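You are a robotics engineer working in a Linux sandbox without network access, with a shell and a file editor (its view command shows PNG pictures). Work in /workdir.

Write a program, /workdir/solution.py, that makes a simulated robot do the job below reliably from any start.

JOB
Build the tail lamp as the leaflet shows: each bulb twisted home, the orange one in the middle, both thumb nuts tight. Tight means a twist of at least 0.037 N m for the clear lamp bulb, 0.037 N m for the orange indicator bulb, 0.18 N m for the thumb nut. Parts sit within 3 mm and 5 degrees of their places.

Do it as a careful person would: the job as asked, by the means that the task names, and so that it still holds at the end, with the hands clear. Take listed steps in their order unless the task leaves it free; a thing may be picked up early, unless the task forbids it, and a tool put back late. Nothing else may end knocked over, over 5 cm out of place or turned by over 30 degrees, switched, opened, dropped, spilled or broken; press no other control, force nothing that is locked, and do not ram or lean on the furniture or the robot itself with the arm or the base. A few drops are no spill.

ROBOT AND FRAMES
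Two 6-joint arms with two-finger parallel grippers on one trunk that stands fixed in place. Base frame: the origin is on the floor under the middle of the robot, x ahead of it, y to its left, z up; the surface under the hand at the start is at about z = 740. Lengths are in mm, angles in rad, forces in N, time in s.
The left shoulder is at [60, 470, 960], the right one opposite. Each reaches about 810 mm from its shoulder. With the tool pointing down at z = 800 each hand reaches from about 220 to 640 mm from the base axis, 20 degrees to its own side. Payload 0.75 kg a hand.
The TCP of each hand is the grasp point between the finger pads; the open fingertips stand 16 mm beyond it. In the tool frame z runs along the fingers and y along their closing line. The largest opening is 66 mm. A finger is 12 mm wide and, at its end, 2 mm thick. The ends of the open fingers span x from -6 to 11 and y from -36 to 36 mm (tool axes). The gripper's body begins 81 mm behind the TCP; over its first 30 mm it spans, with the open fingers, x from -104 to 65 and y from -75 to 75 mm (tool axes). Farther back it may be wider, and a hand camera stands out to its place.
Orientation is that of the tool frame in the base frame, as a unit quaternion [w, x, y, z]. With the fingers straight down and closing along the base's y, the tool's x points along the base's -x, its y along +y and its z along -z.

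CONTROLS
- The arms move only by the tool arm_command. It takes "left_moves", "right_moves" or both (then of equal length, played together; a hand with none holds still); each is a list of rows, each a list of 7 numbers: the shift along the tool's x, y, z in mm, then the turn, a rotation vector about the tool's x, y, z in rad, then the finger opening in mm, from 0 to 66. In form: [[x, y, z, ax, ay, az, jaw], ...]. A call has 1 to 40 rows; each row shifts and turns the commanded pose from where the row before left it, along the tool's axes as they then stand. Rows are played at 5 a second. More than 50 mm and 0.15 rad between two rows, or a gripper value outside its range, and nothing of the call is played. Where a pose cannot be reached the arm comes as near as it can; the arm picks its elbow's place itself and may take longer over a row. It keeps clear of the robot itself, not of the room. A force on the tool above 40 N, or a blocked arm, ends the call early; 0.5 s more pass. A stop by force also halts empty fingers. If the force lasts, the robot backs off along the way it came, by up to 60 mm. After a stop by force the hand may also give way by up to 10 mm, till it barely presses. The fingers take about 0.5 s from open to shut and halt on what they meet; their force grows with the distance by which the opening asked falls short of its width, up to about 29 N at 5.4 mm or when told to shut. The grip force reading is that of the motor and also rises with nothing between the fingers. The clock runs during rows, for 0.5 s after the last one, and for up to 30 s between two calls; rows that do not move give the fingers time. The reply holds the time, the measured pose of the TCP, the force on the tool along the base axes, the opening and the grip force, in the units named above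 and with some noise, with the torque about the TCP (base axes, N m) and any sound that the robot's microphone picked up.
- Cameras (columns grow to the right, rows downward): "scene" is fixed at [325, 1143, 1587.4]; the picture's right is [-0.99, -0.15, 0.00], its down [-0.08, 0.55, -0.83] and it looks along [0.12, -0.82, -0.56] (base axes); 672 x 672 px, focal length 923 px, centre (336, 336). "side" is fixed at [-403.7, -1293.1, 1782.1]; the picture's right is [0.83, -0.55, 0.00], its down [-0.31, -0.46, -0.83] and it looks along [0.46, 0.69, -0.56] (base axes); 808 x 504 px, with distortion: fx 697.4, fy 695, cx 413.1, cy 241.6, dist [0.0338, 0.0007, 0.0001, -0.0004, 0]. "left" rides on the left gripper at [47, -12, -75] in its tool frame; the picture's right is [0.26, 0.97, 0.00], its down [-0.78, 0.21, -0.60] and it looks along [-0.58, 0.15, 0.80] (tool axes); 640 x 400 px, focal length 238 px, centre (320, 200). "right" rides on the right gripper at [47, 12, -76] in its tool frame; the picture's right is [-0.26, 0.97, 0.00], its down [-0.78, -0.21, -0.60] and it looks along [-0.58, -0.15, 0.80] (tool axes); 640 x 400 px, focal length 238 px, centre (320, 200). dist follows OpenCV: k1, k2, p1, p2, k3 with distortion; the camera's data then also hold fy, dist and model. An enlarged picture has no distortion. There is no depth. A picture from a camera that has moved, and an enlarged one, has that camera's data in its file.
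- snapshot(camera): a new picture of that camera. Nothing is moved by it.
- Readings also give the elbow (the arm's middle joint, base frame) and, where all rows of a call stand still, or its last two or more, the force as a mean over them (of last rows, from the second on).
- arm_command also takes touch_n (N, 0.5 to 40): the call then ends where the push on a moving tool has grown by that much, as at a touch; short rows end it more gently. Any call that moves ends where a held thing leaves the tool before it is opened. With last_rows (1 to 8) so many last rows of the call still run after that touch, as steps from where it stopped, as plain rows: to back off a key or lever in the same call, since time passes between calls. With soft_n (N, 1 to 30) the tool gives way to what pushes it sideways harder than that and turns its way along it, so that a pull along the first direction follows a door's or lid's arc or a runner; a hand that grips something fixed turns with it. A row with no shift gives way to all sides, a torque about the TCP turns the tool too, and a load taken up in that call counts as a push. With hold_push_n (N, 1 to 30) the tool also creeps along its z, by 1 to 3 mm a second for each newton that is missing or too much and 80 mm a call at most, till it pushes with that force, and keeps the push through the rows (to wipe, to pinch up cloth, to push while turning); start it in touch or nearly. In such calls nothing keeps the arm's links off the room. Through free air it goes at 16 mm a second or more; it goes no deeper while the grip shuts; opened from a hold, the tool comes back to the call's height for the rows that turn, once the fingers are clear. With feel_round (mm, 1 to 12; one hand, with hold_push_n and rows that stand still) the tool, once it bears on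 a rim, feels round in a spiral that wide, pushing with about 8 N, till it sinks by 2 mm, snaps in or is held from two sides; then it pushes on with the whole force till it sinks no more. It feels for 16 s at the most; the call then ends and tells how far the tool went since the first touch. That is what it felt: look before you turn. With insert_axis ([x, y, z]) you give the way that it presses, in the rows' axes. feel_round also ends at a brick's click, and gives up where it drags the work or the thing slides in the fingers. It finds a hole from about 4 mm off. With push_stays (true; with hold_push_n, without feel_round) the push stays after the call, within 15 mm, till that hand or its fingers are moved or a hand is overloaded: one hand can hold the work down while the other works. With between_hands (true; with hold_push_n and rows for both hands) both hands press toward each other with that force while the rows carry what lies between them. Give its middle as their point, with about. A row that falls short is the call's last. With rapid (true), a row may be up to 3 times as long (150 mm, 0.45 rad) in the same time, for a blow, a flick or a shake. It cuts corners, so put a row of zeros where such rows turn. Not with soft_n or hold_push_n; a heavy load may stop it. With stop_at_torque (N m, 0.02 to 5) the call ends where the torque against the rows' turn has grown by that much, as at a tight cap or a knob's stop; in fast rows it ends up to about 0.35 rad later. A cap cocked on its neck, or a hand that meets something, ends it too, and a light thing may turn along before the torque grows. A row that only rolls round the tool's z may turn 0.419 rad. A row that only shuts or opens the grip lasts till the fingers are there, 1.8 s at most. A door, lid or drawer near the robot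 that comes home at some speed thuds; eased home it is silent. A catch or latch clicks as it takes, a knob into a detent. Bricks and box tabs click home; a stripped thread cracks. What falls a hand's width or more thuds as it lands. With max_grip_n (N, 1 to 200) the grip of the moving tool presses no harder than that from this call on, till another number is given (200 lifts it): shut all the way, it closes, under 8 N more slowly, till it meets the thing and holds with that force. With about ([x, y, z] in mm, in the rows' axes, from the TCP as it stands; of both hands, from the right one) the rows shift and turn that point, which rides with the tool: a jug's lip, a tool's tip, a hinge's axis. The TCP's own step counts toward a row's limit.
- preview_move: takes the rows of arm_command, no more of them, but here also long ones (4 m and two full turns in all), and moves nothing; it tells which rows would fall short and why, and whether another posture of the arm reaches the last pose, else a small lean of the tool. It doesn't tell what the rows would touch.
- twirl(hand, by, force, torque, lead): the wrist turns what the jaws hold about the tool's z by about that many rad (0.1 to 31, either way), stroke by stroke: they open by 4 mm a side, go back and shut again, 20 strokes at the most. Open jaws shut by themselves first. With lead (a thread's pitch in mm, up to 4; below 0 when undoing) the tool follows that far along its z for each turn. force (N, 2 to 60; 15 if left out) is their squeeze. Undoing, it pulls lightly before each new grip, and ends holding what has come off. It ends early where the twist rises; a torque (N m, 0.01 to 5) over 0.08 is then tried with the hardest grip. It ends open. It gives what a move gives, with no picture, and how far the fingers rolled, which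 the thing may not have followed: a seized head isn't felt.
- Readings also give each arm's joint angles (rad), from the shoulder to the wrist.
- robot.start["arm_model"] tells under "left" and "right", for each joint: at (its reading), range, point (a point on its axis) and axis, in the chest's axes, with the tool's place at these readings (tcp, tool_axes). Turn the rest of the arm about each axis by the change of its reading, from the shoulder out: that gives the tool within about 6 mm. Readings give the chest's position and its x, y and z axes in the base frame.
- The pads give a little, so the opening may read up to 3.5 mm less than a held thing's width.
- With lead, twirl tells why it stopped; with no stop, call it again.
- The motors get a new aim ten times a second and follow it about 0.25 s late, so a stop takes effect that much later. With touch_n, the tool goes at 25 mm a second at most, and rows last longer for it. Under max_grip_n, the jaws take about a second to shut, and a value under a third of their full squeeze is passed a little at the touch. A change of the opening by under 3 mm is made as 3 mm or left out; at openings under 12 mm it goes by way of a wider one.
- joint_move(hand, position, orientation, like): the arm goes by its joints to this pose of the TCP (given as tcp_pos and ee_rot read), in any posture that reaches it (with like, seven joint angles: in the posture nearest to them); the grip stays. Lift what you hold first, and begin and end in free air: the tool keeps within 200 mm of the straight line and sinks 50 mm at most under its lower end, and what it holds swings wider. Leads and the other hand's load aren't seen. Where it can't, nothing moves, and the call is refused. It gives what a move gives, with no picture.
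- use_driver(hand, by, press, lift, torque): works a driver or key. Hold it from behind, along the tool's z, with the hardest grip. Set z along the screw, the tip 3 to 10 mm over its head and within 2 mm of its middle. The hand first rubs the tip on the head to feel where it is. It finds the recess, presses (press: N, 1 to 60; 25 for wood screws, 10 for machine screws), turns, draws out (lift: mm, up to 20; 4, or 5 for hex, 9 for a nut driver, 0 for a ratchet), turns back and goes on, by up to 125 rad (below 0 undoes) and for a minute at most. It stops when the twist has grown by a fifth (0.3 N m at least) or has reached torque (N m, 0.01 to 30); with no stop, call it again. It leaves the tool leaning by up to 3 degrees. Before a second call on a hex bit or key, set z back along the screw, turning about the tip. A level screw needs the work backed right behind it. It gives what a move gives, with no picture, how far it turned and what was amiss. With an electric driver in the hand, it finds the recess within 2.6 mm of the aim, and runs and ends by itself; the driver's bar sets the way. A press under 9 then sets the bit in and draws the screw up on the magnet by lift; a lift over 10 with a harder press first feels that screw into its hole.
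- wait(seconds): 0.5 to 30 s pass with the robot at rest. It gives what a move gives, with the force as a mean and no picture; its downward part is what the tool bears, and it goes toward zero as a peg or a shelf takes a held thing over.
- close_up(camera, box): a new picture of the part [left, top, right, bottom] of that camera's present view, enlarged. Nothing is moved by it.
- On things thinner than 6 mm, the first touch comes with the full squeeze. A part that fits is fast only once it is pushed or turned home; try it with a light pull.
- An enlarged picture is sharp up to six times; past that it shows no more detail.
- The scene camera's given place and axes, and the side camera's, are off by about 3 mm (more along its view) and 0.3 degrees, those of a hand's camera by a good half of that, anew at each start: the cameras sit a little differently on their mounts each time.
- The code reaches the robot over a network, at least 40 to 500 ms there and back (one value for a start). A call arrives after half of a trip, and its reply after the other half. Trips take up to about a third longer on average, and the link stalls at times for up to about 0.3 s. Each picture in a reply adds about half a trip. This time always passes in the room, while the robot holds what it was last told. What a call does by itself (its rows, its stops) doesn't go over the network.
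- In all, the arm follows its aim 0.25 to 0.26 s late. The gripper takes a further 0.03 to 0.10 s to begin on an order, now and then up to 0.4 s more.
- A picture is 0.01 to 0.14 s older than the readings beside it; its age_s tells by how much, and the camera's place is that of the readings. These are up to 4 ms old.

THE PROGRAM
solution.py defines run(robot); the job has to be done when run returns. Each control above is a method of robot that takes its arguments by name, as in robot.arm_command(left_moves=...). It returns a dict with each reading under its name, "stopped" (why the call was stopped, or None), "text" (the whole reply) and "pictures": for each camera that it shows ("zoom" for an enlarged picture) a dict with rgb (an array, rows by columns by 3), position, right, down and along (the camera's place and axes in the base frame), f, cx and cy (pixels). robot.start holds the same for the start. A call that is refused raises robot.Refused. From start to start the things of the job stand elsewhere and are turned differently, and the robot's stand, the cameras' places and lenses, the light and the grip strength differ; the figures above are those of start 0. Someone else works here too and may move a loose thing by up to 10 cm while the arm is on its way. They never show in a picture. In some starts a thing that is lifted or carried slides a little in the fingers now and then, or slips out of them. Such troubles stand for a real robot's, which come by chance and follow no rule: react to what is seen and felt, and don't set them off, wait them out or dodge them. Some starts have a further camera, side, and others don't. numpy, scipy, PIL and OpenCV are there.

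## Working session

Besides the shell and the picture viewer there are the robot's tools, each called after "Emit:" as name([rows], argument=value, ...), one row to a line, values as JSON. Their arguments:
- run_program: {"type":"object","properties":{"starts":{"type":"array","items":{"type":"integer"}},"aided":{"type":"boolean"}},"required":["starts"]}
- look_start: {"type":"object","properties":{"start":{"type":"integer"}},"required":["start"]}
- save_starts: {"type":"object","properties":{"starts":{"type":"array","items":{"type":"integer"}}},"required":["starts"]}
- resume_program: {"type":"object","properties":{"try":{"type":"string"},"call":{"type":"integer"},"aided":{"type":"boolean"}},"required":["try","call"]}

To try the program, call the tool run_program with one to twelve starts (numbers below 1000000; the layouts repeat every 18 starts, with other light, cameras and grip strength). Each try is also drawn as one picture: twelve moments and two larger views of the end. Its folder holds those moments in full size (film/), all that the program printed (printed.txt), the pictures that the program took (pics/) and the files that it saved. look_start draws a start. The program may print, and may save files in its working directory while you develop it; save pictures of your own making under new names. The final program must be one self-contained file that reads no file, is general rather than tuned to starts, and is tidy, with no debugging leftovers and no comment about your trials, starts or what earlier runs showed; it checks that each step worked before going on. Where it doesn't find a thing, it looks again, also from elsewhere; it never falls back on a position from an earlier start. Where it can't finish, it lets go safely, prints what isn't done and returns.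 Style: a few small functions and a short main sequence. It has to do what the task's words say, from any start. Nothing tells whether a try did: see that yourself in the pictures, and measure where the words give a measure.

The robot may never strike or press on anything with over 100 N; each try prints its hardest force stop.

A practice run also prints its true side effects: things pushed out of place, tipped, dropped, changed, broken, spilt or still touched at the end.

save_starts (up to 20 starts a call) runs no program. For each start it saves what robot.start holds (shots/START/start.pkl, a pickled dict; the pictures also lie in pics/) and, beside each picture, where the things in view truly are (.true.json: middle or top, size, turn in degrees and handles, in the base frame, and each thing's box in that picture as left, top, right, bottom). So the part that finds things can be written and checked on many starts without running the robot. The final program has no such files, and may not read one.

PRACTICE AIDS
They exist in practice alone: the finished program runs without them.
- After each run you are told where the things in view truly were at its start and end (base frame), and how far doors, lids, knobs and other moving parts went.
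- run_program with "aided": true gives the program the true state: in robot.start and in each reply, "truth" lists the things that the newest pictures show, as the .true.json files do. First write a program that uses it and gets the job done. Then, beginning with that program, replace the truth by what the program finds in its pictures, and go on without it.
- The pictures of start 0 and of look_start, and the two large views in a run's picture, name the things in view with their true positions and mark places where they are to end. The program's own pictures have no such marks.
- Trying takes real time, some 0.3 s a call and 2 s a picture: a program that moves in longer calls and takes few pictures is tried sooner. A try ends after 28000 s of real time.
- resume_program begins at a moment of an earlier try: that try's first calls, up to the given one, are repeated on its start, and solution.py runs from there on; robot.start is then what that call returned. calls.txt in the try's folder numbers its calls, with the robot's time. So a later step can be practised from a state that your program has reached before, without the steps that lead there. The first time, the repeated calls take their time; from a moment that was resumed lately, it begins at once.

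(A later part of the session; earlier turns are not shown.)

```bash
cd /workdir && cat src/a_geom.py src/b_shapes.py
```

```text
"""Builds the tail lamp: bulbs, lenses, bezel and thumb nuts, in the leaflet's order.

Poses are 4 x 4 matrices in the base frame; lengths are in mm and angles in rad.
"""
import itertools

import cv2
import numpy as np
from scipy import fft
from scipy.spatial.transform import Rotation

TABLE = 740.0
X, Y, Z = np.eye(3)
DOWN = np.diag([-1.0, 1.0, -1.0, 1.0])
DEG = np.pi / 180


class Trouble(Exception):
    """A step did not work out; the message says what was seen or felt."""


# ---------------------------------------------------------------- geometry

def unit(v):
    return v / np.maximum(np.linalg.norm(v, axis=-1, keepdims=True), 1e-12)


def pose(rotation, position):
    T = np.eye(4)
    T[:3, :3], T[:3, 3] = rotation, position
    return T


def shift(x, y, z):
    return pose(np.eye(3), (x, y, z))


def turn(vector):
    return pose(cv2.Rodrigues(np.asarray(vector, float))[0], 0)


def twist(step):
    """The pose that a shift and a rotation vector, six numbers, stand for."""
    return shift(*step[:3]) @ turn(step[3:])


def untwist(T):
    return np.r_[T[:3, 3], Rotation.from_matrix(T[:3, :3]).as_rotvec()]


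def inverse(T):
    return pose(T[:3, :3].T, -T[:3, :3].T @ T[:3, 3])


def apply(T, points):
    return np.asarray(points, float) @ T[:3, :3].T + T[:3, 3]


def spread(poses, points):
    """The points, placed at each of many poses."""
    return points @ np.swapaxes(poses[..., :3, :3], -1, -2) + poses[..., None, :3, 3]


def flat(x, y, yaw, height=0.0):
    """The pose of a thing that stands level, at a height above the table."""
    return shift(x, y, TABLE + height) @ turn(Z * yaw)


def yaws(count):
    return np.array([turn(Z * 2 * np.pi * k / count) for k in range(count)])


def about(point, rotation):
    return shift(*point) @ rotation @ shift(*-np.asarray(point))


def yaw_of(T):
    return np.arctan2(T[1, 0], T[0, 0])


def angle_between(a, b):
    return np.arctan2(np.linalg.norm(np.cross(a, b)), np.dot(a, b))


def swing(a, b):
    """The shortest turn that takes the direction a to the direction b."""
    return turn(unit(np.cross(a, b)) * angle_between(a, b))


def gap(A, B):
    """Level distance between two poses."""
    return np.linalg.norm(A[:2, 3] - B[:2, 3])


# ---------------------------------------------------------------- the parts' shapes

PITCH = 67.8
DECK = 20.0
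POCKET_FLOOR = 15.0
STUD_X = 135.0
STUD_TOP = 46.0
BEZEL_TOP = 8.3
LENS_TOP = 44.0
NUT_TOP = 16.0
GLASS_RADIUS = 13.2
BULB_FOOT = 35.0
BULB_LEAN = 80 * DEG


def square(half, x=0.0):
    return np.array([[x - half, -half], [x + half, -half], [x + half, half], [x - half, half]])


def circle(radius, x=0.0, sides=36):
    t = np.arange(sides) * 2 * np.pi / sides
    return np.c_[np.cos(t), np.sin(t)] * radius / np.cos(np.pi / sides) + [x, 0]


def mirrored(quarter):
    q = np.array(quarter, float)
    return np.r_[q, q[::-1] * [-1, 1], -q, q[::-1] * [1, -1]]


def lattice(low, high, step):
    """Points on the surface of a box."""
    lines = [np.linspace(a, b, int(np.ceil((b - a) / step)) + 1) for a, b in zip(low, high)]
    points = np.array(list(itertools.product(*lines)))
    return points[np.any((points == low) | (points == high), axis=1)]


def rim(polygon, z, facing=0, step=4.0):
    """Edge samples along a level polygon: point, tangent and the normals of the two faces.

    With facing +1 or -1 it is a wall's upper or lower edge, which counts only where it is
    part of the outline; with 0 it is a line that shows from everywhere.
    """
    samples = []
    for a, b in zip(polygon, np.roll(polygon, -1, axis=0)):
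        along = unit(np.r_[b - a, 0])
        wall = np.cross(along, Z)
        count = max(1, int(np.linalg.norm(b - a) / step))
        for t in (np.arange(count) + 0.5) / count:
            samples.append([[*(a + t * (b - a)), z], along, wall, facing * Z if facing else -wall / 2])
    return np.array(samples)


def walls(polygon, low, high):
    return np.r_[rim(polygon, high, 1), rim(polygon, low, -1)]


def stacked(section, profile):
    """The corners of a convex solid whose section has, at each height, the given size."""
    return np.array([[x, y, z] for z, size in profile for x, y in section(size)])


def silhouette(solids, eye, step):
    """Points along the outline of some convex solids as the eye sees them, and their outward normals."""
    depth = np.linalg.norm(eye)
    axes = swing(Z, -eye / depth + 1e-6)[:3, :3]
    hulls, points, normals = [], [], []
    for solid in solids:
        local = (solid - eye) @ axes
        seen = local[:, :2] * depth / local[:, 2:]
        order = cv2.convexHull(seen.astype(np.float32), returnPoints=False)[:, 0]
        hulls.append(np.c_[solid, seen][np.r_[order, order[0]]])
    for hull in hulls:
        length = np.r_[0, np.cumsum(np.linalg.norm(np.diff(hull[:, 3:], axis=0), axis=1))]
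        behind, ahead = (np.stack([np.interp(np.arange(0, length[-1] - step, step) + d, length, c) for c in hull.T], 1)
                         for d in (0, step / 2))
        point, shows = (behind + ahead) / 2, np.ones(len(ahead), bool)
        for other in (other[:, 3:] for other in hulls if other is not hull):
            inward = np.diff(other, axis=0) @ [[0, 1], [-1, 0]]
            shows &= np.any(point[:, 3:] @ inward.T < np.sum(other[1:] * inward, 1), axis=1)
        points.append(point[shows, :3])
        normals.append(unit(np.cross((ahead - behind)[shows, :3], points[-1] - eye)))
    return points, normals


class Shape:
    """The edges by which a part is seen: fixed lines, and the outline of convex solids."""

    def __init__(self, lines=(), solids=(), step=1.5, dark=False):
        self.lines = np.concatenate([np.empty((0, 4, 3)), *lines])
        self.solids, self.step, self.dark = solids, step, dark

    def outline(self, eye):
        """The edge points that show from the eye, and their outward normals."""
        point, along, face_a, face_b = self.lines.transpose(1, 0, 2)
        ray = eye - point
        shows = (np.sum(face_a * ray, 1) > 0) != (np.sum(face_b * ray, 1) > 0)
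        normal = unit(np.cross(along, ray))
        normal *= np.sign(np.sum(normal * (face_a + face_b), 1))[:, None]
        points, normals = silhouette(self.solids, eye, self.step)
        return np.concatenate([point[shows], *points]), np.concatenate([normal[shows], *normals])


HOUSING_PLAN = mirrored([[151, 21.1], [102, 38.1]])
BEZEL_PLAN = mirrored([[151, 21.1], [126.3, 21.1], [101.7, 38.1]])
POCKETS = [square(32.3, k * PITCH)[::-1] for k in (-1, 0, 1)]
WINDOWS = [square(29.3, k * PITCH)[::-1] for k in (-1, 0, 1)]
EYELETS = [circle(4.7, k * STUD_X, 12)[::-1] for k in (-1, 1)]
GLASS = [(GLASS_RADIUS * np.sin(a), GLASS_RADIUS * np.cos(a)) for a in np.arange(-20, 91, 10) * DEG]

HOUSING = Shape([walls(HOUSING_PLAN, 0, DECK), *(walls(p, POCKET_FLOOR, DECK) for p in POCKETS)], dark=True)
BEZEL = Shape([walls(p, 0, BEZEL_TOP) for p in [BEZEL_PLAN, *WINDOWS, *EYELETS]], dark=True)
BLOCK = Shape([rim(mirrored([[80, 24]]), 17), *(rim(circle(8.75, k * 55, 12), 17) for k in (-1, 0, 1))])
NUT = Shape([rim(circle(4.0, sides=18), NUT_TOP)], [stacked(circle, [(0, 13.7), (NUT_TOP, 13.7)])])
LENS = Shape([rim(square(25.6), LENS_TOP, step=3)],
             [stacked(square, [(0, 31.6), (4.5, 31.6)]), stacked(square, [(0, 28.6), (41, 27.8), (LENS_TOP, 25.6)])], 2)
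BULB = Shape(solids=[stacked(circle, [(-BULB_FOOT, 5.5), (-33, 7.6), (-12, 7.6)]), stacked(circle, [(-14.5, 7.6), *GLASS])])

PAD = shift(2, 0, 8)
LYING = shift(0, 0, GLASS_RADIUS) @ turn(Y * BULB_LEAN)


def grips(places, leans):
    """Tool poses with the pads at each place, closing along its y and leaning about it by so many degrees."""
    return np.array([place @ turn(Y * lean * DEG) @ DOWN @ inverse(PAD) for place in places for lean in leans])


class Kind:
    """What a sort of part looks like, how much room it takes and how it can be held.

    level is the height of its clearest edges, and it looks the same from `folds` sides.
    """

    def __init__(self, shape, boxes, level, folds, holds=np.empty((0, 4, 4)), width=0.0, squeeze=200, resting=np.eye(4)):
        self.shape, self.level, self.folds, self.resting = shape, level, folds, resting
        self.boxes = [lattice(low, high, 25) for low, high in boxes]
        self.points = np.concatenate(self.boxes)
        self.sides = yaws(folds) if folds > 1 else yaws(26)[[0, 1, -1]]
        self.holds, self.width, self.squeeze = inverse(resting) @ holds, width, squeeze


LEANS = (-36, -27, -18, -9, 0, 9, 18, 27, 35)
STUDS = [((x - 4, -4, 0), (x + 4, 4, STUD_TOP)) for x in (-STUD_X, STUD_X)]
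BARS = [S @ shift(PITCH / 2, 0, 10) @ F for S in yaws(2) for F in yaws(2)]

HOUSINGS = Kind(HOUSING, [((-115, -38, 0), (115, 38, DECK)), ((-168, -28, 0), (151, 28, DECK)), *STUDS], 18, 2)
BLOCKS = Kind(BLOCK, [((-80, -24, 0), (80, 24, 17))], 17, 2)
BEZELS = Kind(BEZEL, [((-115, -38, 0), (115, 38, BEZEL_TOP)), ((-151, -21, 0), (151, 21, BEZEL_TOP))], 6, 2,
              grips(BARS, LEANS), 8.8)
LENSES = Kind(LENS, [((-32, -32, 0), (32, 32, 5)), ((-28, -28, 0), (28, 28, LENS_TOP))], 42, 4,
              grips([shift(0, 0, 28)], LEANS), 56.5, 20)
NUTS = Kind(NUT, [((-13, -13, 0), (13, 13, NUT_TOP))], NUT_TOP, 24, grips([shift(0, 0, 12)], LEANS), 27.5, 20)
BULBS = Kind(BULB, [((-13, -13, -13), (13, 13, 13)), ((-8, -8, -BULB_FOOT), (8, 8, 0))], 11, 1,
             grips(shift(0, 0, GLASS_RADIUS + 1) @ yaws(2), (-52, -44, *LEANS, 41)), 26.0, 15, LYING)


class Part:
    def __init__(self, name, kind, T):
        self.name, self.kind, self.pose = name, kind, T
```

```bash
cd /workdir && cat src/c_vision.py src/d_arm.py
```

```text
# ---------------------------------------------------------------- pictures

def sample(image, uv):
    uv = np.atleast_3d(uv).astype(np.float32) if uv.ndim == 3 else uv[:, None].astype(np.float32)
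    return cv2.remap(image, uv[..., 0], uv[..., 1], cv2.INTER_LINEAR, borderMode=cv2.BORDER_CONSTANT)


def stated_camera(picture):
    axes = np.stack([picture["right"], picture["down"], picture["along"]], 1)
    return pose(Rotation.from_matrix(axes).as_matrix(), picture["position"])


class View:
    """A picture with the pose of its camera and a mask of the pixels that can be used."""

    def __init__(self, picture, camera):
        self.camera, self.f = camera, picture["f"]
        self.centre = np.array([picture["cx"], picture["cy"]]) - 0.5
        self.image = cv2.GaussianBlur(picture["rgb"].astype(np.float32), (0, 0), 1.0)
        self.free = np.zeros(self.image.shape[:2], np.float32)
        self.free[3:-3, 3:-3] = 1
        steps = (self.image[:, 1:] - self.image[:, :-1])[self.image[:, 1:, 1] > 60]
        self.grain = 0.15 + np.median(np.sqrt(np.mean(steps ** 2, -1))) if len(steps) else 1.0

    def project(self, points):
        local = apply(inverse(self.camera), points)
        return local[..., :2] / np.maximum(local[..., 2:], 1.0) * self.f + self.centre

    def hide(self, points, margin=3):
        """Masks the picture of a convex thing."""
        hull = cv2.convexHull(np.clip(self.project(points), -2e4, 2e4).astype(np.int32))
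        cv2.fillConvexPoly(self.free, hull, 0)
        cv2.polylines(self.free, [hull], True, 0, 2 * margin + 1)

    def colours(self, points):
        """The colours of those of the points that are in view."""
        uv = self.project(points)
        return sample(self.image, uv)[:, 0][sample(self.free, uv)[:, 0] > 0.9]


def seek_edges(view, shape, T, reach):
    """Looks for an edge within reach (mm) of each point of the shape's outline at the pose T.

    Gives the edges' offsets in pixels, the change of these with a twist of T, the range
    that was searched in pixels, and how clear each edge is, from 0 to 1.
    """
    to_camera = inverse(view.camera) @ T
    point, normal = shape.outline(inverse(to_camera)[:3, 3])
    local = apply(to_camera, point)
    depth = np.maximum(local[:, 2], 1.0)
    across = unit((normal @ to_camera[:3, :3].T)[:, :2])
    span = np.maximum(reach * view.f / depth, 1.5)
    offsets = np.linspace(-1, 1, 41) * span[:, None]
    uv = view.project(apply(T, point))[:, None] + offsets[..., None] * across[:, None]
    seen = (sample(view.free, uv).min(1) > 0.9) & (depth > 20)
    rise = sample(view.image, uv + across[:, None] / 2) - sample(view.image, uv - across[:, None] / 2)
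    rise = (rise.mean(2) if shape.dark else np.sqrt(np.mean(rise ** 2, 2))) / view.grain
    before, at, after = rise[:, :-2], rise[:, 1:-1], rise[:, 2:]
    merit = np.sqrt(np.maximum(at, 0)) * (at >= before) * (at > after) * (1 - 0.5 * np.linspace(-1, 1, 39) ** 2)
    best = np.arange(len(point)), merit.argmax(1)
    bend = np.minimum((before - 2 * at + after)[best], -1e-6)
    offset = offsets[:, 1:-1][best] + np.clip((before - after)[best] / bend / 2, -1, 1) * span / 20
    clear = np.clip((at[best] - 2) / 3, 0, 1) * (merit[best] > 0)
    pull = np.c_[across, -np.sum(across * local[:, :2], 1) / depth] * (view.f / depth)[:, None] @ to_camera[:3, :3]
    return offset[seen], np.c_[pull, np.cross(point, pull)][seen], span[seen], clear[seen]


class Fit:
    """A shape's pose, moved from a guess on to the edges in some views.

    slack holds how far the guess may be off, for each of the six parts of a twist.
    """

    def __init__(self, shape, views, guess, slack, reaches=(4, 3, 2, 1.2, 0.8)):
        self.pose, prior = guess, np.diag(np.array(slack, float) ** -2)
        for reach in reaches:
            found = [seek_edges(view, shape, self.pose, reach) for view in views]
            offset, change, span, clear = map(np.concatenate, zip(*found))
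            strayed, step = untwist(inverse(guess) @ self.pose), np.zeros(6)
            for width in (1, 0.6, 0.35, 0.25):
                miss = (offset - change @ step) / span
                weight = clear / (1 + (miss / width) ** 2) ** 2 * (2 / span) ** 2
                self.information = change.T @ (change * weight[:, None])
                step = np.linalg.solve(self.information + prior, change.T @ (weight * offset) - prior @ strayed)
            self.pose = self.pose @ twist(step)
        self.support = np.sum(clear * (np.abs(miss) < 0.5))
        self.quality = self.support / (len(miss) + 5)


class Plan:
    """The edges in some views, laid on to a level grid of 1 mm cells at a height above the table.

    Each edge is a complex number whose angle is twice that of the edge and whose size is 1 at most.
    """

    def __init__(self, views, low, high, height):
        self.low = np.array(low, float)
        shape = [fft.next_fast_len(int(n)) for n in np.subtract(high, low)]
        grid = np.dstack([*(np.indices(shape) + self.low[:, None, None]), np.full(shape, TABLE + height)])
        total, self.seen = np.zeros(shape, np.complex64), np.zeros(shape, np.float32)
        for view in views:
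            uv = view.project(grid)
            image = sample(view.image, uv)
            slope = (cv2.Sobel(image, -1, 0, 1) + 1j * cv2.Sobel(image, -1, 1, 0)) / (8 * view.grain)
            ray = grid - view.camera[:3, 3]
            weight = cv2.erode(sample(view.free, uv), np.ones((3, 3))) * (ray[..., 2] ** 2 / np.sum(ray ** 2, -1)) ** 2
            total += weight * np.mean(slope ** 2, -1) / (np.mean(np.abs(slope) ** 2, -1) + 9)
            self.seen += weight
        self.edges = total / (self.seen + 1e-3)

    def search(self, shape, resting, yaws, count):
        """The best matches of a shape that lies in its resting pose, as (score, pose)."""
        point, normal = shape.outline(apply(inverse(resting), Z * 1e5))
        spectrum, scores = fft.fft2(self.edges), []
        for yaw in yaws:
            T = turn(Z * yaw) @ resting
            template = np.zeros_like(self.edges)
            cell, out = np.round(apply(T, point)).astype(int), normal @ T[:3, :3].T
            np.add.at(template, (cell[:, 0], cell[:, 1]), (out[:, 0] + 1j * out[:, 1]) ** 2 / len(point))
            scores.append(fft.ifft2(spectrum * np.conj(fft.fft2(template))).real)
        best, which, matches = np.max(scores, 0), np.argmax(scores, 0), []
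        for _ in range(count):
            i, j = np.unravel_index(best.argmax(), best.shape)
            matches.append((float(best[i, j]), flat(*(self.low + (i, j)), yaws[which[i, j]]) @ resting))
            cv2.circle(best, (int(j), int(i)), 15, -1, -1)
        return matches


# ---------------------------------------------------------------- the arms

UPPER_ARM, FOREARM, HAND = 305.85, 300.0, 199.8
OPEN = 66.0

# From the shoulder to the TCP: the part of a twist that each link moves along, its nominal
# length, the joint that turns it, and how far the real arm may differ.
LINKS = [(0, 0, None, 8), (1, 0, None, 8), (2, 0, None, 5), (3, 0, None, .005), (4, 0, None, .005),
         (5, 0, 0, .03), (0, 0, None, 1.5), (4, 0, 1, .01), (2, UPPER_ARM, None, 1.5),
         (3, 0, None, .002), (5, 0, None, .002), (4, 0, 2, .01), (2, FOREARM, None, 1.5),
         (1, 0, None, 1), (5, 0, 3, .07), (0, 0, None, .5), (4, 0, 4, .05), (1, 0, None, .5),
         (3, 0, None, .002), (5, 0, 5, .07), (2, HAND, None, .2)]
DOUBT = np.r_[[link[3] for link in LINKS], 1.5, 1.5, 2.5, .003, .003, .003]
JOINT_LINKS = [i for i, link in enumerate(LINKS) if link[2] is not None]
JOINT_LOW = np.array([-2.6, -1.5, 0.22, -2.0, 0.25, -2.9])
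JOINT_HIGH = np.array([2.6, 1.39, 2.8, 2.0, 2.1, 2.9])
FRICTION_LAG = np.array([.006, .014, .007, .0025, .002, .007])


def chain(shoulder, joints, errors):
    """The TCP's pose, and the pose of each link on the way to it."""
    T, links = shift(*shoulder), []
    for (part, length, joint, _), error in zip(LINKS, errors):
        amount = length + error + (0 if joint is None else joints[joint])
        T = T @ (shift(*np.eye(3)[part] * amount) if part < 3 else turn(np.eye(3)[part - 3] * amount))
        links.append(T)
    return T, links


def link_twists(links, T):
    """How the pose T, in its own axes, moves with each link."""
    local = inverse(T) @ np.array(links)
    part = np.array([link[0] for link in LINKS])
    axis = local[np.arange(len(links)), :3, part % 3]
    turning = (part >= 3)[:, None]
    return np.c_[np.where(turning, np.cross(local[:, :3, 3], axis), axis), axis * turning].T


def damped_solve(J, miss, weights, damping):
    J = J * np.array(weights)[:, None]
    return np.linalg.solve(J.T @ J + damping ** 2 * np.eye(J.shape[1]), J.T @ (miss * weights))


def nominal_joints(shoulder, T):
    """Joint angles for one pose or many, elbow up; a pose that is too far gives a straight elbow."""
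    wrist = T[..., :3, 3] - HAND * T[..., :3, 2] - shoulder
    far = np.clip(np.linalg.norm(wrist, axis=-1), 20, UPPER_ARM + FOREARM - 0.01)
    upper = (np.arccos(unit(wrist)[..., 2])
             - np.arccos((UPPER_ARM ** 2 + far ** 2 - FOREARM ** 2) / (2 * UPPER_ARM * far)))
    elbow = np.arccos((far ** 2 - UPPER_ARM ** 2 - FOREARM ** 2) / (2 * UPPER_ARM * FOREARM))
    level, pitch = unit(wrist * (1, 1, 0)), (upper + elbow)[..., None]
    side, ahead = np.cross(Z, level), level * np.sin(pitch) + Z * np.cos(pitch)
    M = np.stack([np.cross(side, ahead), side, ahead], -2) @ T[..., :3, :3]
    return np.stack([np.arctan2(wrist[..., 1], wrist[..., 0]), upper, elbow, np.arctan2(M[..., 1, 2], M[..., 0, 2]),
                     np.arccos(np.clip(M[..., 2, 2], -1, 1)), np.arctan2(M[..., 2, 1], -M[..., 2, 0])], -1)


def finger(jaw, side):
    """Points along the edges of one finger, in the tool frame."""
    sections = ((-4, 9, 16, 2), (-7, 12, 8, 5), (-11, 15, -2, 10), (-15, 18, -13, 15), (-19, 21, -25, 21),
                (-25, 27, -40, 27), (-29, 27, -55, 27))
    return np.array([[x, side * (jaw / 2 + y), z] for *xs, z, thick in sections for x in xs for y in (0, thick)])


GRIPPER_BODY = np.r_[lattice((-21, -76, -98), (21, 76, -70), 28), lattice((-119, -24, -135), (-85, 24, -92), 48),
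                     lattice((-85, -24, -135), (-25, 24, -100), 48), lattice((42, -24, -92), (63, 24, -68), 24)]


class Arm:
    """One arm. Its methods take and give true poses; `errors` links them to the readings."""

    def __init__(self, robot, side):
        self.robot, self.side = robot, side
        self.outward = 1 if side == "left" else -1
        self.shoulder = np.add(robot.start["chest position"], robot.start["arm_model"][side]["point"][1])
        self.errors = np.zeros(len(DOUBT))
        self.jaw, self.load, self.in_hand = OPEN, None, np.eye(4)
        self.lag = self.trail = np.zeros(6)
        self.note(robot.start, halted=True)
        self.mount = inverse(self.reading) @ stated_camera(robot.start["pictures"][side])

    def note(self, reply, halted):
        """Takes in new readings, and keeps track of how far friction holds each joint back."""
        w, x, y, z = reply[self.side + "_ee_rot"]
        self.reading = pose(Rotation.from_quat([x, y, z, w]).as_matrix(), reply[self.side + "_tcp_pos"])
        self.width, self.reply = reply[self.side + "_width"], reply
        if halted:
            self.aim = self.reading
        trail = nominal_joints(self.shoulder, self.aim) - nominal_joints(self.shoulder, self.reading)
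        self.lag, self.trail = np.clip(self.lag + trail - self.trail, -FRICTION_LAG, FRICTION_LAG), trail

    @property
    def tcp(self):
        return chain(self.shoulder, nominal_joints(self.shoulder, self.reading), self.errors)[0]

    @property
    def eye(self):
        """The hand camera's true pose in the tool frame."""
        return self.mount @ twist(self.errors[-6:])

    def as_read(self, T):
        """The reading at which the TCP is truly at T."""
        joints = self.joints(T)
        for _ in range(3):
            there, links = chain(self.shoulder, joints, self.errors)
            joints = joints + damped_solve(link_twists(links, there)[:, JOINT_LINKS], untwist(inverse(there) @ T),
                                           [1, 1, 1, 100, 100, 100], 12)
        return chain(self.shoulder, joints, 0 * self.errors)[0]

    def joints(self, poses):
        """Nearly the joint readings at true poses."""
        return nominal_joints(self.shoulder + self.errors[:3], poses) - self.errors[JOINT_LINKS]

    def strain(self, poses):
        """A cost that grows toward the joints' limits and is infinite beyond them."""
        joints = self.joints(poses)
        room = np.minimum(joints - JOINT_LOW, JOINT_HIGH - joints)
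        return np.where(room > 0, 3 * np.exp(-np.abs(room) / 0.2), np.inf).sum(-1)

    def bulk(self, jaw=None, loaded=True):
        """Points on the gripper and on what it holds, in the tool frame."""
        jaw = max(self.jaw, self.width) if jaw is None else jaw
        load = [apply(self.in_hand, self.load.kind.points)] if self.load and loaded else []
        return np.concatenate([finger(jaw, -1), finger(jaw, 1), GRIPPER_BODY, *load])

    def rows_needed(self, aim, step):
        move = untwist(inverse(self.aim) @ aim)
        return int(max(np.linalg.norm(move[:3]) / step, np.linalg.norm(move[3:]) / 0.14)) + 1

    def rows_to(self, aim, count):
        """Rows that take the commanded pose straight to a new one."""
        move, self.aim = untwist(inverse(self.aim) @ aim) / count, aim
        return [[*map(float, move[:3] @ turn(move[3:] * i)[:3, :3]), *map(float, move[3:]), float(self.jaw)]
                for i in range(count)]

    def miss(self, T):
        """The shift and turn that take the load, or else the TCP, to where it is with the tool at T."""
        now, wanted = self.tcp @ self.in_hand, T @ self.in_hand
        return np.r_[wanted[:3, 3] - now[:3, 3], untwist(wanted @ inverse(now))[3:]]

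    def corrected_aim(self, miss):
        """The commanded pose that makes up for a miss; the wrist, which has least friction, does the fine part."""
        now, links = chain(self.shoulder, nominal_joints(self.shoulder, self.reading), self.errors)
        J = link_twists(links, shift(*(now @ self.in_hand)[:3, 3]))[:, JOINT_LINKS]
        step = damped_solve(J, miss, [1, 1, 1, 100, 100, 100], 20)
        step[:3] *= np.abs(step[:3]) * np.linalg.norm(J[:3, :3], axis=0) > 1
        step[3:] = damped_solve(J[:, 3:], miss - J[:, :3] @ step[:3], [1, 1, 0.2, 20, 20, 60], 5)
        way = np.clip(step / 0.003, -1, 1)
        take_up = np.maximum((0.7 * FRICTION_LAG * way - self.lag) * np.sign(way), 0) * way
        joints = nominal_joints(self.shoulder, self.aim) + 0.85 * step + take_up - 0.5 * self.lag * (step == 0)
        return chain(self.shoulder, joints, 0 * self.errors)[0]

    def look(self, at=None, zoom=1.0):
        """A view from the hand camera, enlarged round a point, with the fingers masked."""
        if zoom == 1:
            picture = self.robot.snapshot(camera=self.side)["pictures"][self.side]
        else:
            whole = View(self.robot.start["pictures"][self.side], self.tcp @ self.eye)
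            picture = enlarged(self.robot, self.side, whole, at, zoom)
        self.reading = stated_camera(picture) @ inverse(self.mount)
        view = View(picture, self.tcp @ self.eye)
        for side in (-1, 1):
            view.hide(apply(self.tcp, finger(self.width, side)), int(4 * zoom))
        return view


def enlarged(robot, camera, whole, at, zoom):
    size = np.array(whole.free.shape[::-1])
    half = size / zoom / 2
    middle = np.clip(whole.project(at), half, size - half)
    box = [int(round(v)) for v in (*(middle - half), *(middle + half))]
    return robot.close_up(camera=camera, box=box)["pictures"]["zoom"]


def drive(aims, step=25.0, rest=2, **options):
    """Takes one arm or both through commanded poses, in step. Tells why they were stopped, if they were."""
    arms, rows = list(aims), {arm: [] for arm in aims}
    for stage in zip(*aims.values()):
        count = max(arm.rows_needed(aim, step) for arm, aim in zip(arms, stage))
        for arm, aim in zip(arms, stage):
            rows[arm] += arm.rows_to(aim, count)
    for arm in arms:
        rows[arm] += [[0, 0, 0, 0, 0, 0, float(arm.jaw)]] * rest
    for first in range(0, len(rows[arms[0]]), 40):
        moves = {arm.side + "_moves": rows[arm][first:first + 40] for arm in arms}
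        reply = arms[0].robot.arm_command(**moves, **options)
        for arm in arms:
            arm.note(reply, halted=reply["stopped"])
        if reply["stopped"]:
            return reply["stopped"]
    return None


def check(arms, stopped):
    for arm in arms:
        if arm.load and arm.width < arm.load.kind.width / 3 and arm.width < 3:
            raise Trouble(f"the {arm.load.name} slipped out of the fingers")
    if stopped:
        raise Trouble(stopped)


def follow(paths, step=25.0, **options):
    """Moves one arm or both through true poses."""
    check(paths, drive({arm: map(arm.as_read, path) for arm, path in paths.items()}, step, **options))


def correct(misses):
    check(misses, drive({arm: [arm.corrected_aim(miss)] for arm, miss in misses.items()}))


def settle(goals, across=1.0, height=1.5, tries=12):
    """Corrects what friction and sag leave, until the hands are this near their goals."""
    for _ in range(tries):
        misses = {arm: arm.miss(T) for arm, T in goals.items()}
        misses = {arm: np.r_[np.clip(miss[:3], -6, 6), miss[3:]] for arm, miss in misses.items()
                  if np.hypot(*miss[:2]) > across or abs(miss[2]) > height or abs(miss[5]) > across / 60
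                  or np.hypot(*miss[3:5]) > 0.025}
        if not misses:
            return True
        correct(misses)
    return False


def lower(goals, step=3.0, patience=3):
    """Goes straight down toward the goals until something bears the hands. Tells how far above them they are."""
    stalls = dict.fromkeys(goals, 0)
    above = {arm: -arm.miss(T)[2] for arm, T in goals.items()}
    while going := [arm for arm in goals if stalls[arm] < patience and above[arm] > 0.5]:
        correct({arm: np.maximum(arm.miss(goals[arm]), [-9, -9, -step, -1, -1, -1]) for arm in going})
        for arm in going:
            now = -arm.miss(goals[arm])[2]
            stalls[arm] = stalls[arm] + 1 if now > above[arm] - 0.7 else 0
            above[arm] = min(now, above[arm])
    return max(-arm.miss(T)[2] for arm, T in goals.items())


def set_jaws(arms, jaw, **options):
    for arm in arms:
        arm.jaw = jaw
    drive(dict.fromkeys(arms, []), rest=2, **options)
```

```bash
cd /workdir && cat src/e_plan.py src/f_cal.py dev/h0.py dev/x4.py dev/x6.py dev/mk.sh; cat tmp/lay.py
```

```text
# ---------------------------------------------------------------- the bench and the ways across it

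CELL = 2.0
MAP_LOW, MAP_CELLS = np.array([-200.0, -900.0]), np.array([600, 900])
STAND = np.array([[x, y, 835.0] for x in (-190, 175) for y in (-610, 610)])


class Heights:
    """The height of the table and of what stands on it, each thing widened by a margin."""

    def __init__(self, parts, margin):
        self.map = np.full(MAP_CELLS, TABLE, np.float32)
        solids = [apply(part.pose, box) for part in parts for box in part.kind.boxes] + [STAND]
        for solid in sorted(solids, key=lambda points: points[:, 2].max()):
            cells = np.round((solid[:, :2] - MAP_LOW) / CELL).astype(np.int32)
            cv2.fillConvexPoly(self.map, cv2.convexHull(cells[:, ::-1].copy()), solid[:, 2].max())
        size = 2 * round(margin / CELL) + 1
        self.map = cv2.dilate(self.map, cv2.getStructuringElement(cv2.MORPH_ELLIPSE, (size, size)))

    def headroom(self, poses, points):
        """How far the points, placed at each pose, could sink before one of them touches."""
        placed = spread(poses, points)
        cells = np.clip((placed[..., :2] - MAP_LOW) / CELL + 0.5, 0, MAP_CELLS - 1).astype(int)
        return (placed[..., 2] - self.map[cells[..., 0], cells[..., 1]]).min(-1)


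class Bench:
    """The robot's arms and what is known about the parts."""

    def __init__(self, robot):
        self.robot, self.arms = robot, [Arm(robot, "left"), Arm(robot, "right")]
        self.parts, self.housing, self.busy = [], None, set(self.arms)

    def heights(self, margin, without=None):
        loads = [arm.load for arm in self.arms]
        return Heights([part for part in self.parts if part is not without and part not in loads], margin)

    def nearest_arm(self, point):
        return min(self.arms, key=lambda arm: np.linalg.norm(point - arm.shoulder))

    def other(self, arm):
        return self.arms[1 - self.arms.index(arm)]


def route(arm, goal):
    """Poses from the hand to a goal: turning as the joints would, along a straight line where that can be done."""
    start, end = (nominal_joints(arm.shoulder, T) for T in (arm.reading, arm.as_read(goal)))
    count = int(np.max(np.abs(end - start) * [2.4, 2, 1.5, 1.2, 1.2, 1]) / 0.12) + 2
    curved = np.array([chain(arm.shoulder, q, arm.errors)[0] for q in np.linspace(start, end, count)])
    straight = curved.copy()
    straight[:, :3, 3] = np.linspace(curved[0, :3, 3], curved[-1, :3, 3], count)
    return straight if np.isfinite(arm.strain(straight[1:-1])).all() else curved


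def travel(bench, arm, goal, headroom=20.0):
    """Takes the hand over whatever is in its way to a goal, or to as low above it as leaves that headroom."""
    path = route(arm, goal)
    need = np.maximum(headroom - bench.heights(20).headroom(path, arm.bulk()), 0)
    need = np.minimum(np.maximum.accumulate(need), np.maximum.accumulate(need[::-1])[::-1])
    apart = np.abs(np.subtract.outer(*[np.arange(len(need))] * 2))
    end = shift(0, 0, need[-1]) @ path[-1]
    path[:, 2, 3] += np.max(need - 8 * np.maximum(apart - 1, 0), axis=1)
    bench.busy.add(arm)
    follow({arm: [*path, end]}, 30 if arm.load else 45)


def park(bench, arm):
    if arm in bench.busy:
        travel(bench, arm, flat(330, arm.outward * 600, arm.outward * 0.4, 260) @ DOWN, 40)
        bench.busy.remove(arm)


def take_turn(bench, arm):
    """Gets the other arm out of this one's way."""
    park(bench, bench.other(arm))
    return arm


class Effort:
    """Rates tool poses for an arm: near joint limits, things or the back of the bench is bad, touching is ruled out."""

    def __init__(self, bench, without=None):
        self.close, self.near = bench.heights(2, without), bench.heights(8, without)

    def __call__(self, arm, poses, jaw):
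        cost = np.maximum(arm.strain(poses), arm.strain(shift(0, 0, 60) @ poses)) + 4 * (1 + poses[..., 2, 2])
        within = np.isfinite(cost)
        poses, bulk = poses[within], arm.bulk(jaw, loaded=False)
        back = np.max(spread(poses, GRIPPER_BODY[::5]) @ [1, 0, -0.5], axis=-1, initial=0) + 0.5 * TABLE
        cost[within] += (np.where(self.close.headroom(poses, bulk) < -2, np.inf, 0)
                         + 3 * (self.near.headroom(poses, bulk) < -2) + np.maximum(back - 560, 0) / 30)
        return cost


def viewpoints(arm, target, distance, slants):
    """Tool poses from which the hand camera has the target in the clear part of its picture, and their slants."""
    ray = arm.eye[:3, :3] @ unit(np.array([0, -0.52, 1]))
    behind = DOWN @ shift(0, 0, -distance) @ swing(ray, Z) @ shift(*-arm.eye[:3, 3])
    tilts = [(slant, side @ turn(Y * slant * DEG)) for slant in slants for side in yaws(12 if slant else 1)]
    poses = np.concatenate([shift(*target) @ tilt @ yaws(12) @ behind for _, tilt in tilts])
    return poses, np.repeat([slant for slant, _ in tilts], 12)


def look_at(bench, arm, target, distance, zoom=1.0):
    """Takes the hand camera as nearly over a point as it goes, and gives its view."""
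    poses, slants = viewpoints(arm, target, distance, (0, 15, 30, 45, 60))
    moved = np.abs(arm.joints(poses) - arm.joints(arm.tcp))[:, 3:].sum(1)
    cost = Effort(bench)(arm, poses, OPEN) + slants / 8 + moved / 2
    if not np.isfinite(cost.min()):
        raise Trouble(f"no hand camera can be taken near {np.round(target)}")
    travel(bench, take_turn(bench, arm), poses[cost.argmin()])
    if arm.jaw != OPEN:
        set_jaws([arm], OPEN)
    return arm.look(target, zoom)


def opening(kind):
    return min(kind.width + 14, OPEN)


def pick_costs(bench, effort, kind, T):
    """The effort of each arm, hold and side for taking or putting a part at one pose or many."""
    poses = T[..., None, None, :, :] @ kind.sides @ kind.holds[:, None]
    return np.stack([effort(arm, poses, opening(kind)) for arm in bench.arms], -3)


def seat_costs(bench, effort, kind, seats):
    """The effort of each arm and hold for putting a part at each of its seats."""
    return np.stack([effort(arm, seats @ kind.holds[:, None], kind.width + 5) for arm in bench.arms])


def free_spots(bench, part):
    """Poses on the table, among the other parts, where a part can be put down for a new grip."""
    places = np.array([other.pose[:3, 3] for other in bench.parts])
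    grid = itertools.product(np.arange(bench.front + 20, places[:, 0].max(), 35), np.arange(-280, 281, 35))
    count = max(12 // part.kind.folds, 1)
    spots = np.array([flat(x, y, 2 * np.pi * k / count / part.kind.folds) for x, y in grid for k in range(count)])
    spots = spots @ part.kind.resting
    on_table = spread(spots, part.kind.points)[..., 0].min(-1) > bench.front - 20
    spots = spots[on_table & (bench.heights(22, part).headroom(spots, part.kind.points) > -4)]
    return spots[np.random.default_rng(0).permutation(len(spots))[:250]]


def plan(bench, part, seats):
    """Chooses the arm and the tool pose to take a part with.

    Where no single grip gets it to one of its seats, it also gives a spot to put it down on the way.
    """
    effort, kind, spot = Effort(bench, part), part.kind, None
    here, seated = pick_costs(bench, effort, kind, part.pose), seat_costs(bench, effort, kind, seats).min(-1)
    total = here + seated[..., None]
    if total.min() > 9 and len(spots := free_spots(bench, part)):
        there = pick_costs(bench, effort, kind, spots).min(-1)
        way = np.array([gap(part.pose, T) + gap(T, seats[0]) for T in spots]) - gap(part.pose, seats[0])
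        onward = np.minimum((there + seated).min((1, 2)), 30 + np.array([gap(T, seats[0]) for T in spots]) / 20)
        relay = (here.min(-1) + there).min((1, 2)) + onward + way / 100 + 4
        if relay.min() < total.min():
            spot, total = spots[relay.argmin()], here + there[relay.argmin()][..., None]
    if not np.isfinite(total.min()):
        raise Trouble(f"no hand can get at the {part.name}")
    arm, hold, side = np.unravel_index(total.argmin(), total.shape)
    return bench.arms[arm], kind.sides[side], kind.holds[hold], spot


# ---------------------------------------------------------------- calibration

def adjust(arm, sightings, housing, slack):
    """Sets the arm's errors so that its sightings of the housing agree.

    Gives the housing's pose, which may move by slack, and how badly each sighting fits.
    """
    prior = np.diag(np.r_[DOUBT, slack, slack, slack / 200] ** -2.0)
    state = np.r_[arm.errors, 0, 0, 0]
    for tolerance in (1e4, 300, 30, 10, 10):
        arm.errors, placed = state[:-3], housing @ twist([*state[-3:-1], 0, 0, 0, state[-1]])
        A, b, misfits = prior.copy(), -prior @ state, []
        for joints, seen, information in sightings:
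            tcp, links = chain(arm.shoulder, joints, arm.errors)
            found = tcp @ arm.eye @ seen
            by_mount = [untwist(inverse(seen) @ twist(e) @ seen) * 1e4 for e in np.eye(6) * 1e-4]
            J = np.c_[link_twists(links, found), np.transpose(by_mount), -np.eye(6)[:, [0, 1, 5]]]
            miss = untwist(inverse(found) @ placed)
            W = np.linalg.inv(np.linalg.inv(information + 1e-6 * np.eye(6)) + np.diag([.15] * 3 + [.001] * 3) ** 2)
            misfits.append(miss @ W @ miss)
            W = W / (1 + misfits[-1] / tolerance)
            A, b = A + J.T @ W @ J, b + J.T @ W @ miss
        state = state + np.linalg.solve(A, b)
    return placed, np.array(misfits)


def varied_viewpoints(arm, target, count):
    """Views of a point, well above the parts, with joint angles as unlike each other as can be."""
    poses = np.concatenate([viewpoints(arm, target, far, (0, 15, 30, 42, 52))[0] for far in (190, 230, 280, 330)])
    joints, bulk = arm.joints(poses), spread(poses, arm.bulk())
    fit = ((arm.strain(poses) < 3) & (np.abs(joints[:, 3]) < 1.3) & (poses[:, 2, 2] < -0.7)
           & (bulk[..., 2].min(1) > TABLE + 90) & (Heights([], 30).headroom(poses, arm.bulk()) > 30)
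           & (np.max(bulk[..., 0] - (bulk[..., 2] - TABLE) / 2, axis=1) < max(target[0], 520)))
    poses, joints = poses[fit], joints[fit] * [2, 1, 1, 1, 1.5, 0.5]
    chosen = [0]
    while len(chosen) < count:
        chosen.append(np.linalg.norm(joints[:, None] - joints[chosen], axis=2).min(1).argmax())
    return poses[sorted(chosen, key=lambda i: joints[i, 5])]


def calibrate(bench, arm, slack):
    """Finds how the arm differs from its readings, by looking at the housing from many sides."""
    housing, sightings = bench.housing, []
    placed = housing.pose
    for T in varied_viewpoints(arm, apply(placed, Z * DECK), 12):
        travel(bench, take_turn(bench, arm), T, 70)
        view, guess = arm.look(), placed
        if len(sightings) < 3:
            near = Plan([view], placed[:2, 3] - 240, placed[:2, 3] + 240, HOUSINGS.level)
            guess = near.search(HOUSING, np.eye(4), yaw_of(placed) + np.arange(-8, 9, 2) * DEG, 1)[0][1]
        fit = Fit(HOUSING, [view], guess, [20, 20, 20, .1, .1, .1], (8, 6, 4, 3, 2, 1.2, .8))
        if fit.quality > 0.7 and fit.support > 60:
            sightings.append((nominal_joints(arm.shoulder, arm.reading), inverse(view.camera) @ fit.pose, fit.information))
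            placed, misfits = adjust(arm, sightings, housing.pose, slack)
    print('cal', arm.side, misfits, arm.errors[JOINT_LINKS] / DEG, untwist(inverse(housing.pose) @ placed))
    housing.pose = placed


import pickle, time, builtins, sys, base64
LOG=open('log.txt','a')
def print(*a,**k): builtins.print(*a,**k,file=LOG,flush=True)
np.set_printoptions(precision=1,suppress=True,linewidth=200)
NPIC=[0]
def save(name,view,items=(),sc=1):
    im=cv2.resize(np.clip(view.image,0,255).astype(np.uint8)[:,:,::-1],None,fx=sc,fy=sc).copy()
    for shape,T in items:
        P,_=shape.outline(apply(inverse(T),view.camera[:3,3]))
        for u in view.project(apply(T,P)):
            if np.abs(u).max()<5000: cv2.circle(im,tuple(int((x+.5)*sc) for x in u),1,(0,255,0),-1)
    NPIC[0]+=1
    if items: pickle.dump((view.raw,view.camera,view.free.astype(bool),[T for _,T in items]),open(f'v{NPIC[0]:03d}_{name}.pk','wb'))
    cv2.putText(im,f'{NPIC[0]} {name}',(5,im.shape[0]-8),0,.8,(0,255,255),2); cv2.imwrite(f'v{NPIC[0]:03d}_{name}.jpg',im)
def truth(r,name): return [t for t in r['truth'] if name in t['name']]
def tshow(robot,*names):
    r=robot.snapshot(camera='scene'); print('   truth',[(t['name'][:11],t['centre'],t['yaw'],t['tilt']) for n in names for t in truth(r,n)])
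def tpose(t): return flat(*t['centre'][:2],t['yaw']*DEG)
def st(a,tag): print(tag,a.reply['time_s'],a.tcp[:3,3],'F',a.reply[a.side+'_force'],'M',a.reply[a.side+'_moment'],'w',a.width,a.reply[a.side+'_grip_force'],'|',' '.join(l for l in a.reply['text'].split('\n') if not l.startswith(('left','right','chest','time','stops so'))))
def spy(robot,name,at,cam='scene',z=5):
    p=robot.start['pictures'][cam]; q=enlarged(robot,cam,View(p,stated_camera(p)),at,z); save(name,View(q,stated_camera(q)))
def dv(A,B): return untwist(inverse(A)@B)*[1,1,1,57.3,57.3,57.3]
KINDS=dict(housing=HOUSINGS,block=BLOCKS,bezel=BEZELS,lens=LENSES,nut=NUTS,bulb=BULBS)
def dump(bench,name):
    d=dict(arms=[dict(errors=a.errors,aim=a.aim,mount=a.mount,jaw=a.jaw,lag=a.lag,trail=a.trail,shoulder=a.shoulder) for a in bench.arms],parts=[(p.name,p.pose) for p in bench.parts],front=bench.front,pics={k:{**p,'rgb':p['rgb'].shape} for k,p in bench.robot.start['pictures'].items()},model=bench.robot.start['arm_model'])
    r=bench.robot.wait(seconds=.5); print('DUMP',name,r['time_s']); pickle.dump(d,open(name+'.pkl','wb'))
def restore(robot):
    d=pickle.loads(base64.b64decode(STATE)); robot.start['arm_model']=d['model']; robot.start['pictures']={k:{**p,'rgb':np.zeros(p['rgb'],np.uint8)} for k,p in d['pics'].items()}
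    bench=Bench(robot)
    for a,x in zip(bench.arms,d['arms']): a.__dict__.update(x)
    bench.parts=[Part(n,KINDS[n.split()[-1]],T) for n,T in d['parts']]; bench.front=d['front']; bench.housing=named(bench,'housing')[0]
    return bench
def named(bench,n): return [p for p in bench.parts if p.name.endswith(n)]
def aided_setup(robot):
    bench=Bench(robot)
    for a in bench.arms: park(bench,a)
    r=robot.snapshot(camera='scene')
    for t in r['truth']+robot.start['truth']:
        k=KINDS.get(t['name'].split()[-1])
        if k and not any(gap(p.pose,tpose(t))<3 for p in bench.parts): bench.parts.append(Part(t['name'],k,tpose(t)@k.resting))
    bench.housing=named(bench,'housing')[0]; bench.housing.pose=bench.housing.pose@shift(8.5,0,0); bench.front=min(p.pose[0,3] for p in bench.parts)
    for a in bench.arms: calibrate(bench,a,.01)
    return bench
_vi=View.__init__
def _vinit(self,picture,camera): _vi(self,picture,camera); self.raw={k:picture[k] for k in('rgb','f','cx','cy')}
View.__init__=_vinit
LEVEL=[3,3,.3,.003,.003,.1]
def slack_of(kind): return [.3,3,3,.2,.01,.01] if kind is BULBS else LEVEL
def inspect(bench,part):
    k=part.kind; c=part.pose[:3,3]*[1,1,0]+Z*(TABLE+k.level); big=k in(BEZELS,HOUSINGS)
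    v=look_at(bench,bench.nearest_arm(c),c,220 if big else 160,1 if big else 1.6); r=200 if big else 80
    s,T=Plan([v],c[:2]-r,c[:2]+r,k.level).search(k.shape,k.resting,np.arange(0,360/k.folds,2 if big else 6)*DEG,1)[0]
    f=Fit(k.shape,[v],T,slack_of(k)); print('inspect',part.name,round(s,2),f.quality,f.pose[:3,3]-part.pose[:3,3]); part.pose=f.pose; save('insp',v,[(k.shape,f.pose)])
def pick(bench,part,arm,side,hold):
    k=part.kind; part.pose=part.pose@side; take_turn(bench,arm); arm.jaw=opening(k)
    travel(bench,arm,part.pose@hold,12); v=arm.look(part.pose[:3,3],1 if k in(BEZELS,LENSES) else 2)
    f=Fit(k.shape,[v],part.pose,slack_of(k)); print(' hover',f.quality,dv(part.pose,f.pose)); save('hover',v,[(k.shape,f.pose)]); part.pose=f.pose
    T=part.pose@hold; settle({arm:shift(0,0,arm.tcp[2,3]-T[2,3])@T},2,9)
    drive({arm:[shift(0,0,T[2,3]+5-arm.tcp[2,3])@arm.aim]},10)
    ok=settle({arm:T},1.2,1.2); print(' at',ok,arm.miss(T)); before=arm.tcp
    set_jaws([arm],0,max_grip_n=k.squeeze); st(arm,' grip')
    d=untwist(inverse(hold@inverse(before)@part.pose)); arm.in_hand=inverse(before)@part.pose; arm.in_hand[1,3]=inverse(hold)[1,3]; arm.load=part
    drive({arm:[shift(0,0,35)@arm.aim]},12); st(arm,' lift')
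def inhand(arm,zoom):
    k=arm.load.kind; v=arm.look((arm.tcp@arm.in_hand)[:3,3],zoom); G=arm.tcp@arm.in_hand
    f=Fit(k.shape,[v],G,[2,2,2,.1,.1,.05] if k is BEZELS else [2,.3,2,.03,.15,.02]); print(' inhand',f.quality,dv(G,f.pose)); save('inhand',v,[(k.shape,f.pose)]); arm.in_hand=inverse(arm.tcp)@f.pose
def best_seat(bench,arm,seats):
    c=Effort(bench)(arm,seats@inverse(arm.in_hand),arm.width+5); return seats[c.argmin()]
def release(arm,T,extra=12):
    p=arm.load; arm.load=None; arm.in_hand=np.eye(4); p.pose=T; set_jaws([arm],min(66,p.kind.width+extra)); drive({arm:[shift(0,0,40)@arm.aim]},10)
def fetch(bench,part,seats):
    for _ in range(3):
        inspect(bench,part); t=time.process_time(); arm,side,hold,spot=plan(bench,part,bench.housing.pose@seats)
        print(' plan',arm.side,round(time.process_time()-t,1),arm.joints(part.pose@side@hold)*57,'lean',np.degrees(np.arccos(-(part.pose@hold)[2,2])).round(),None if spot is None else spot[:3,3])
        pick(bench,part,arm,side,hold); inhand(arm,1 if part.kind in(BEZELS,LENSES) else 2)
        if spot is None: return arm
        S=best_seat(bench,arm,spot@part.kind.sides); T=S@inverse(arm.in_hand); travel(bench,arm,T); follow({arm:[shift(0,0,8)@T]},10); print(' put',lower({arm:T})); release(arm,S)
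def refit(bench,arm):
    v=arm.look(); 
    if arm.load and arm.load.kind is not BEZELS: v.hide(apply(arm.tcp@arm.in_hand,arm.load.kind.points))
    H=bench.housing.pose; f=Fit(HOUSING,[v],H,[3,3,.3,.003,.003,.03],(8,5,3,2,1.2,.8)); print(' housing',f.quality,f.support,dv(H,f.pose)); save('H',v,[(HOUSING,f.pose)]); bench.housing.pose=f.pose
def look_housing(bench):
    c=bench.housing.pose[:3,3]; a=[a for a in bench.arms if a in bench.busy][0]; look_at(bench,a,c,220); refit(bench,a)
def bring(bench,part,seats,gapz):
    arm=fetch(bench,part,seats); S=inverse(bench.housing.pose)@best_seat(bench,arm,bench.housing.pose@seats)
    travel(bench,arm,bench.housing.pose@S@inverse(arm.in_hand),14); refit(bench,arm); inhand(arm,1 if part.kind in(BEZELS,LENSES) else 2)
    T=bench.housing.pose@S@inverse(arm.in_hand); print(' place',arm.joints(T)*57); settle({arm:shift(0,0,arm.tcp[2,3]-T[2,3])@T},2,9)
    drive({arm:[shift(0,0,T[2,3]+gapz+4-arm.tcp[2,3])@arm.aim]},10); ok=settle({arm:shift(0,0,gapz)@T},.6,1.5,25); print(' over',ok,arm.miss(T))
    return arm,T,bench.housing.pose@S
def do_bulb(bench,part,x):
    robot=bench.robot
    arm,T,S=bring(bench,part,shift(x,0,42)@yaws(24),15); spy(robot,'over',S[:3,3])
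    print(' lower',lower({arm:T}),arm.miss(T)); st(arm,' down'); tshow(robot,' bulb','housing'); release(arm,S); tshow(robot,' bulb'); spy(robot,'in',S[:3,3]); look_housing(bench)
    part.pose=bench.housing.pose@shift(x,0,42)
def run(robot):
    bench=restore(robot)
    do_bulb(bench,named(bench,'indicator bulb')[0],0)
    for p,x in zip(named(bench,'lamp bulb'),(-PITCH,PITCH)): do_bulb(bench,p,x)
    dump(bench,'bulbs')
#!/bin/bash
cd /workdir; cat src/*.py > dev/lib.py; cp dev/lib.py solution.py
for f in "$@"; do
 if [[ $f == *.pkl ]]; then echo "STATE='$(base64 -w0 $f)'" >> solution.py; else cat $f >> solution.py; fi
done
python3 -m py_compile solution.py
import sys,pickle,json,glob,time; sys.path[:0]=['/workdir/dev','/workdir/tmp']
from lib import *
np.set_printoptions(precision=0,suppress=True,linewidth=200)
KINDS=dict(housing=HOUSINGS,block=BLOCKS,bezel=BEZELS,lens=LENSES,nut=NUTS,bulb=BULBS)
class R: pass
def layout(k,rng):
    r=R(); r.start=pickle.load(open(f'/workdir/shots/{k}/start.pkl','rb')); b=Bench(r)
    for f in glob.glob(f'/workdir/shots/{k}/pics/*.true.json'):
        d=json.load(open(f)); d=d if isinstance(d,list) else d.get('things',d)
        for t in d:
            kk=KINDS.get(t['name'].split()[-1]); T=flat(*t['centre'][:2],t['yaw']*DEG if kk is not BULBS else rng.uniform(0,7))
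            if kk and not any(gap(p.pose,T)<15 for p in b.parts): b.parts.append(Part(t['name'],kk,T@shift(8.5*(kk is HOUSINGS)+11*(kk is BULBS),0,0)@kk.resting))
    b.housing=[p for p in b.parts if p.kind is HOUSINGS][0]; b.front=min(p.pose[0,3] for p in b.parts)
    return b
if __name__=='__main__':
  rng=np.random.default_rng(0)
  for k in range(18):
    b=layout(k,rng); H=b.housing.pose; s=f'{k:2d} '; t0=time.time(); sg=np.sign(H[1,0])
    for p in sorted(b.parts,key=lambda p:p.name.split()[-1]):
        same=sorted([q for q in b.parts if q.name==p.name],key=lambda q:q.pose[1,3]); e=(2*same.index(p)-1)*sg
        if p.kind is BULBS: seats=shift(0 if 'orange' in p.name else e*PITCH,0,42)@yaws(24)
        elif p.kind is LENSES: seats=shift(dict(r=-1,o=0,c=1)[p.name[0]]*PITCH,0,15)@yaws(2)
        elif p.kind is NUTS: seats=shift(e*STUD_X,0,44)@yaws(24)
        elif p.kind is BEZELS: seats=shift(0,0,56)@yaws(2)
        else: continue
        s+=p.name.split()[-1][:2]+':'; P0=p.pose
        try:
            for i in range(4):
                arm,side,hold,spot=plan(b,p,H@seats); s+=arm.side[0].upper()+f'{np.degrees(np.arccos(-(p.pose@hold)[2,2]-1e-9)):.0f}'
                if spot is None: break
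                p.pose=spot
        except Trouble: s+='FAIL'
        s+=' '; p.pose=P0
    print(s,round(time.time()-t0,1))
```

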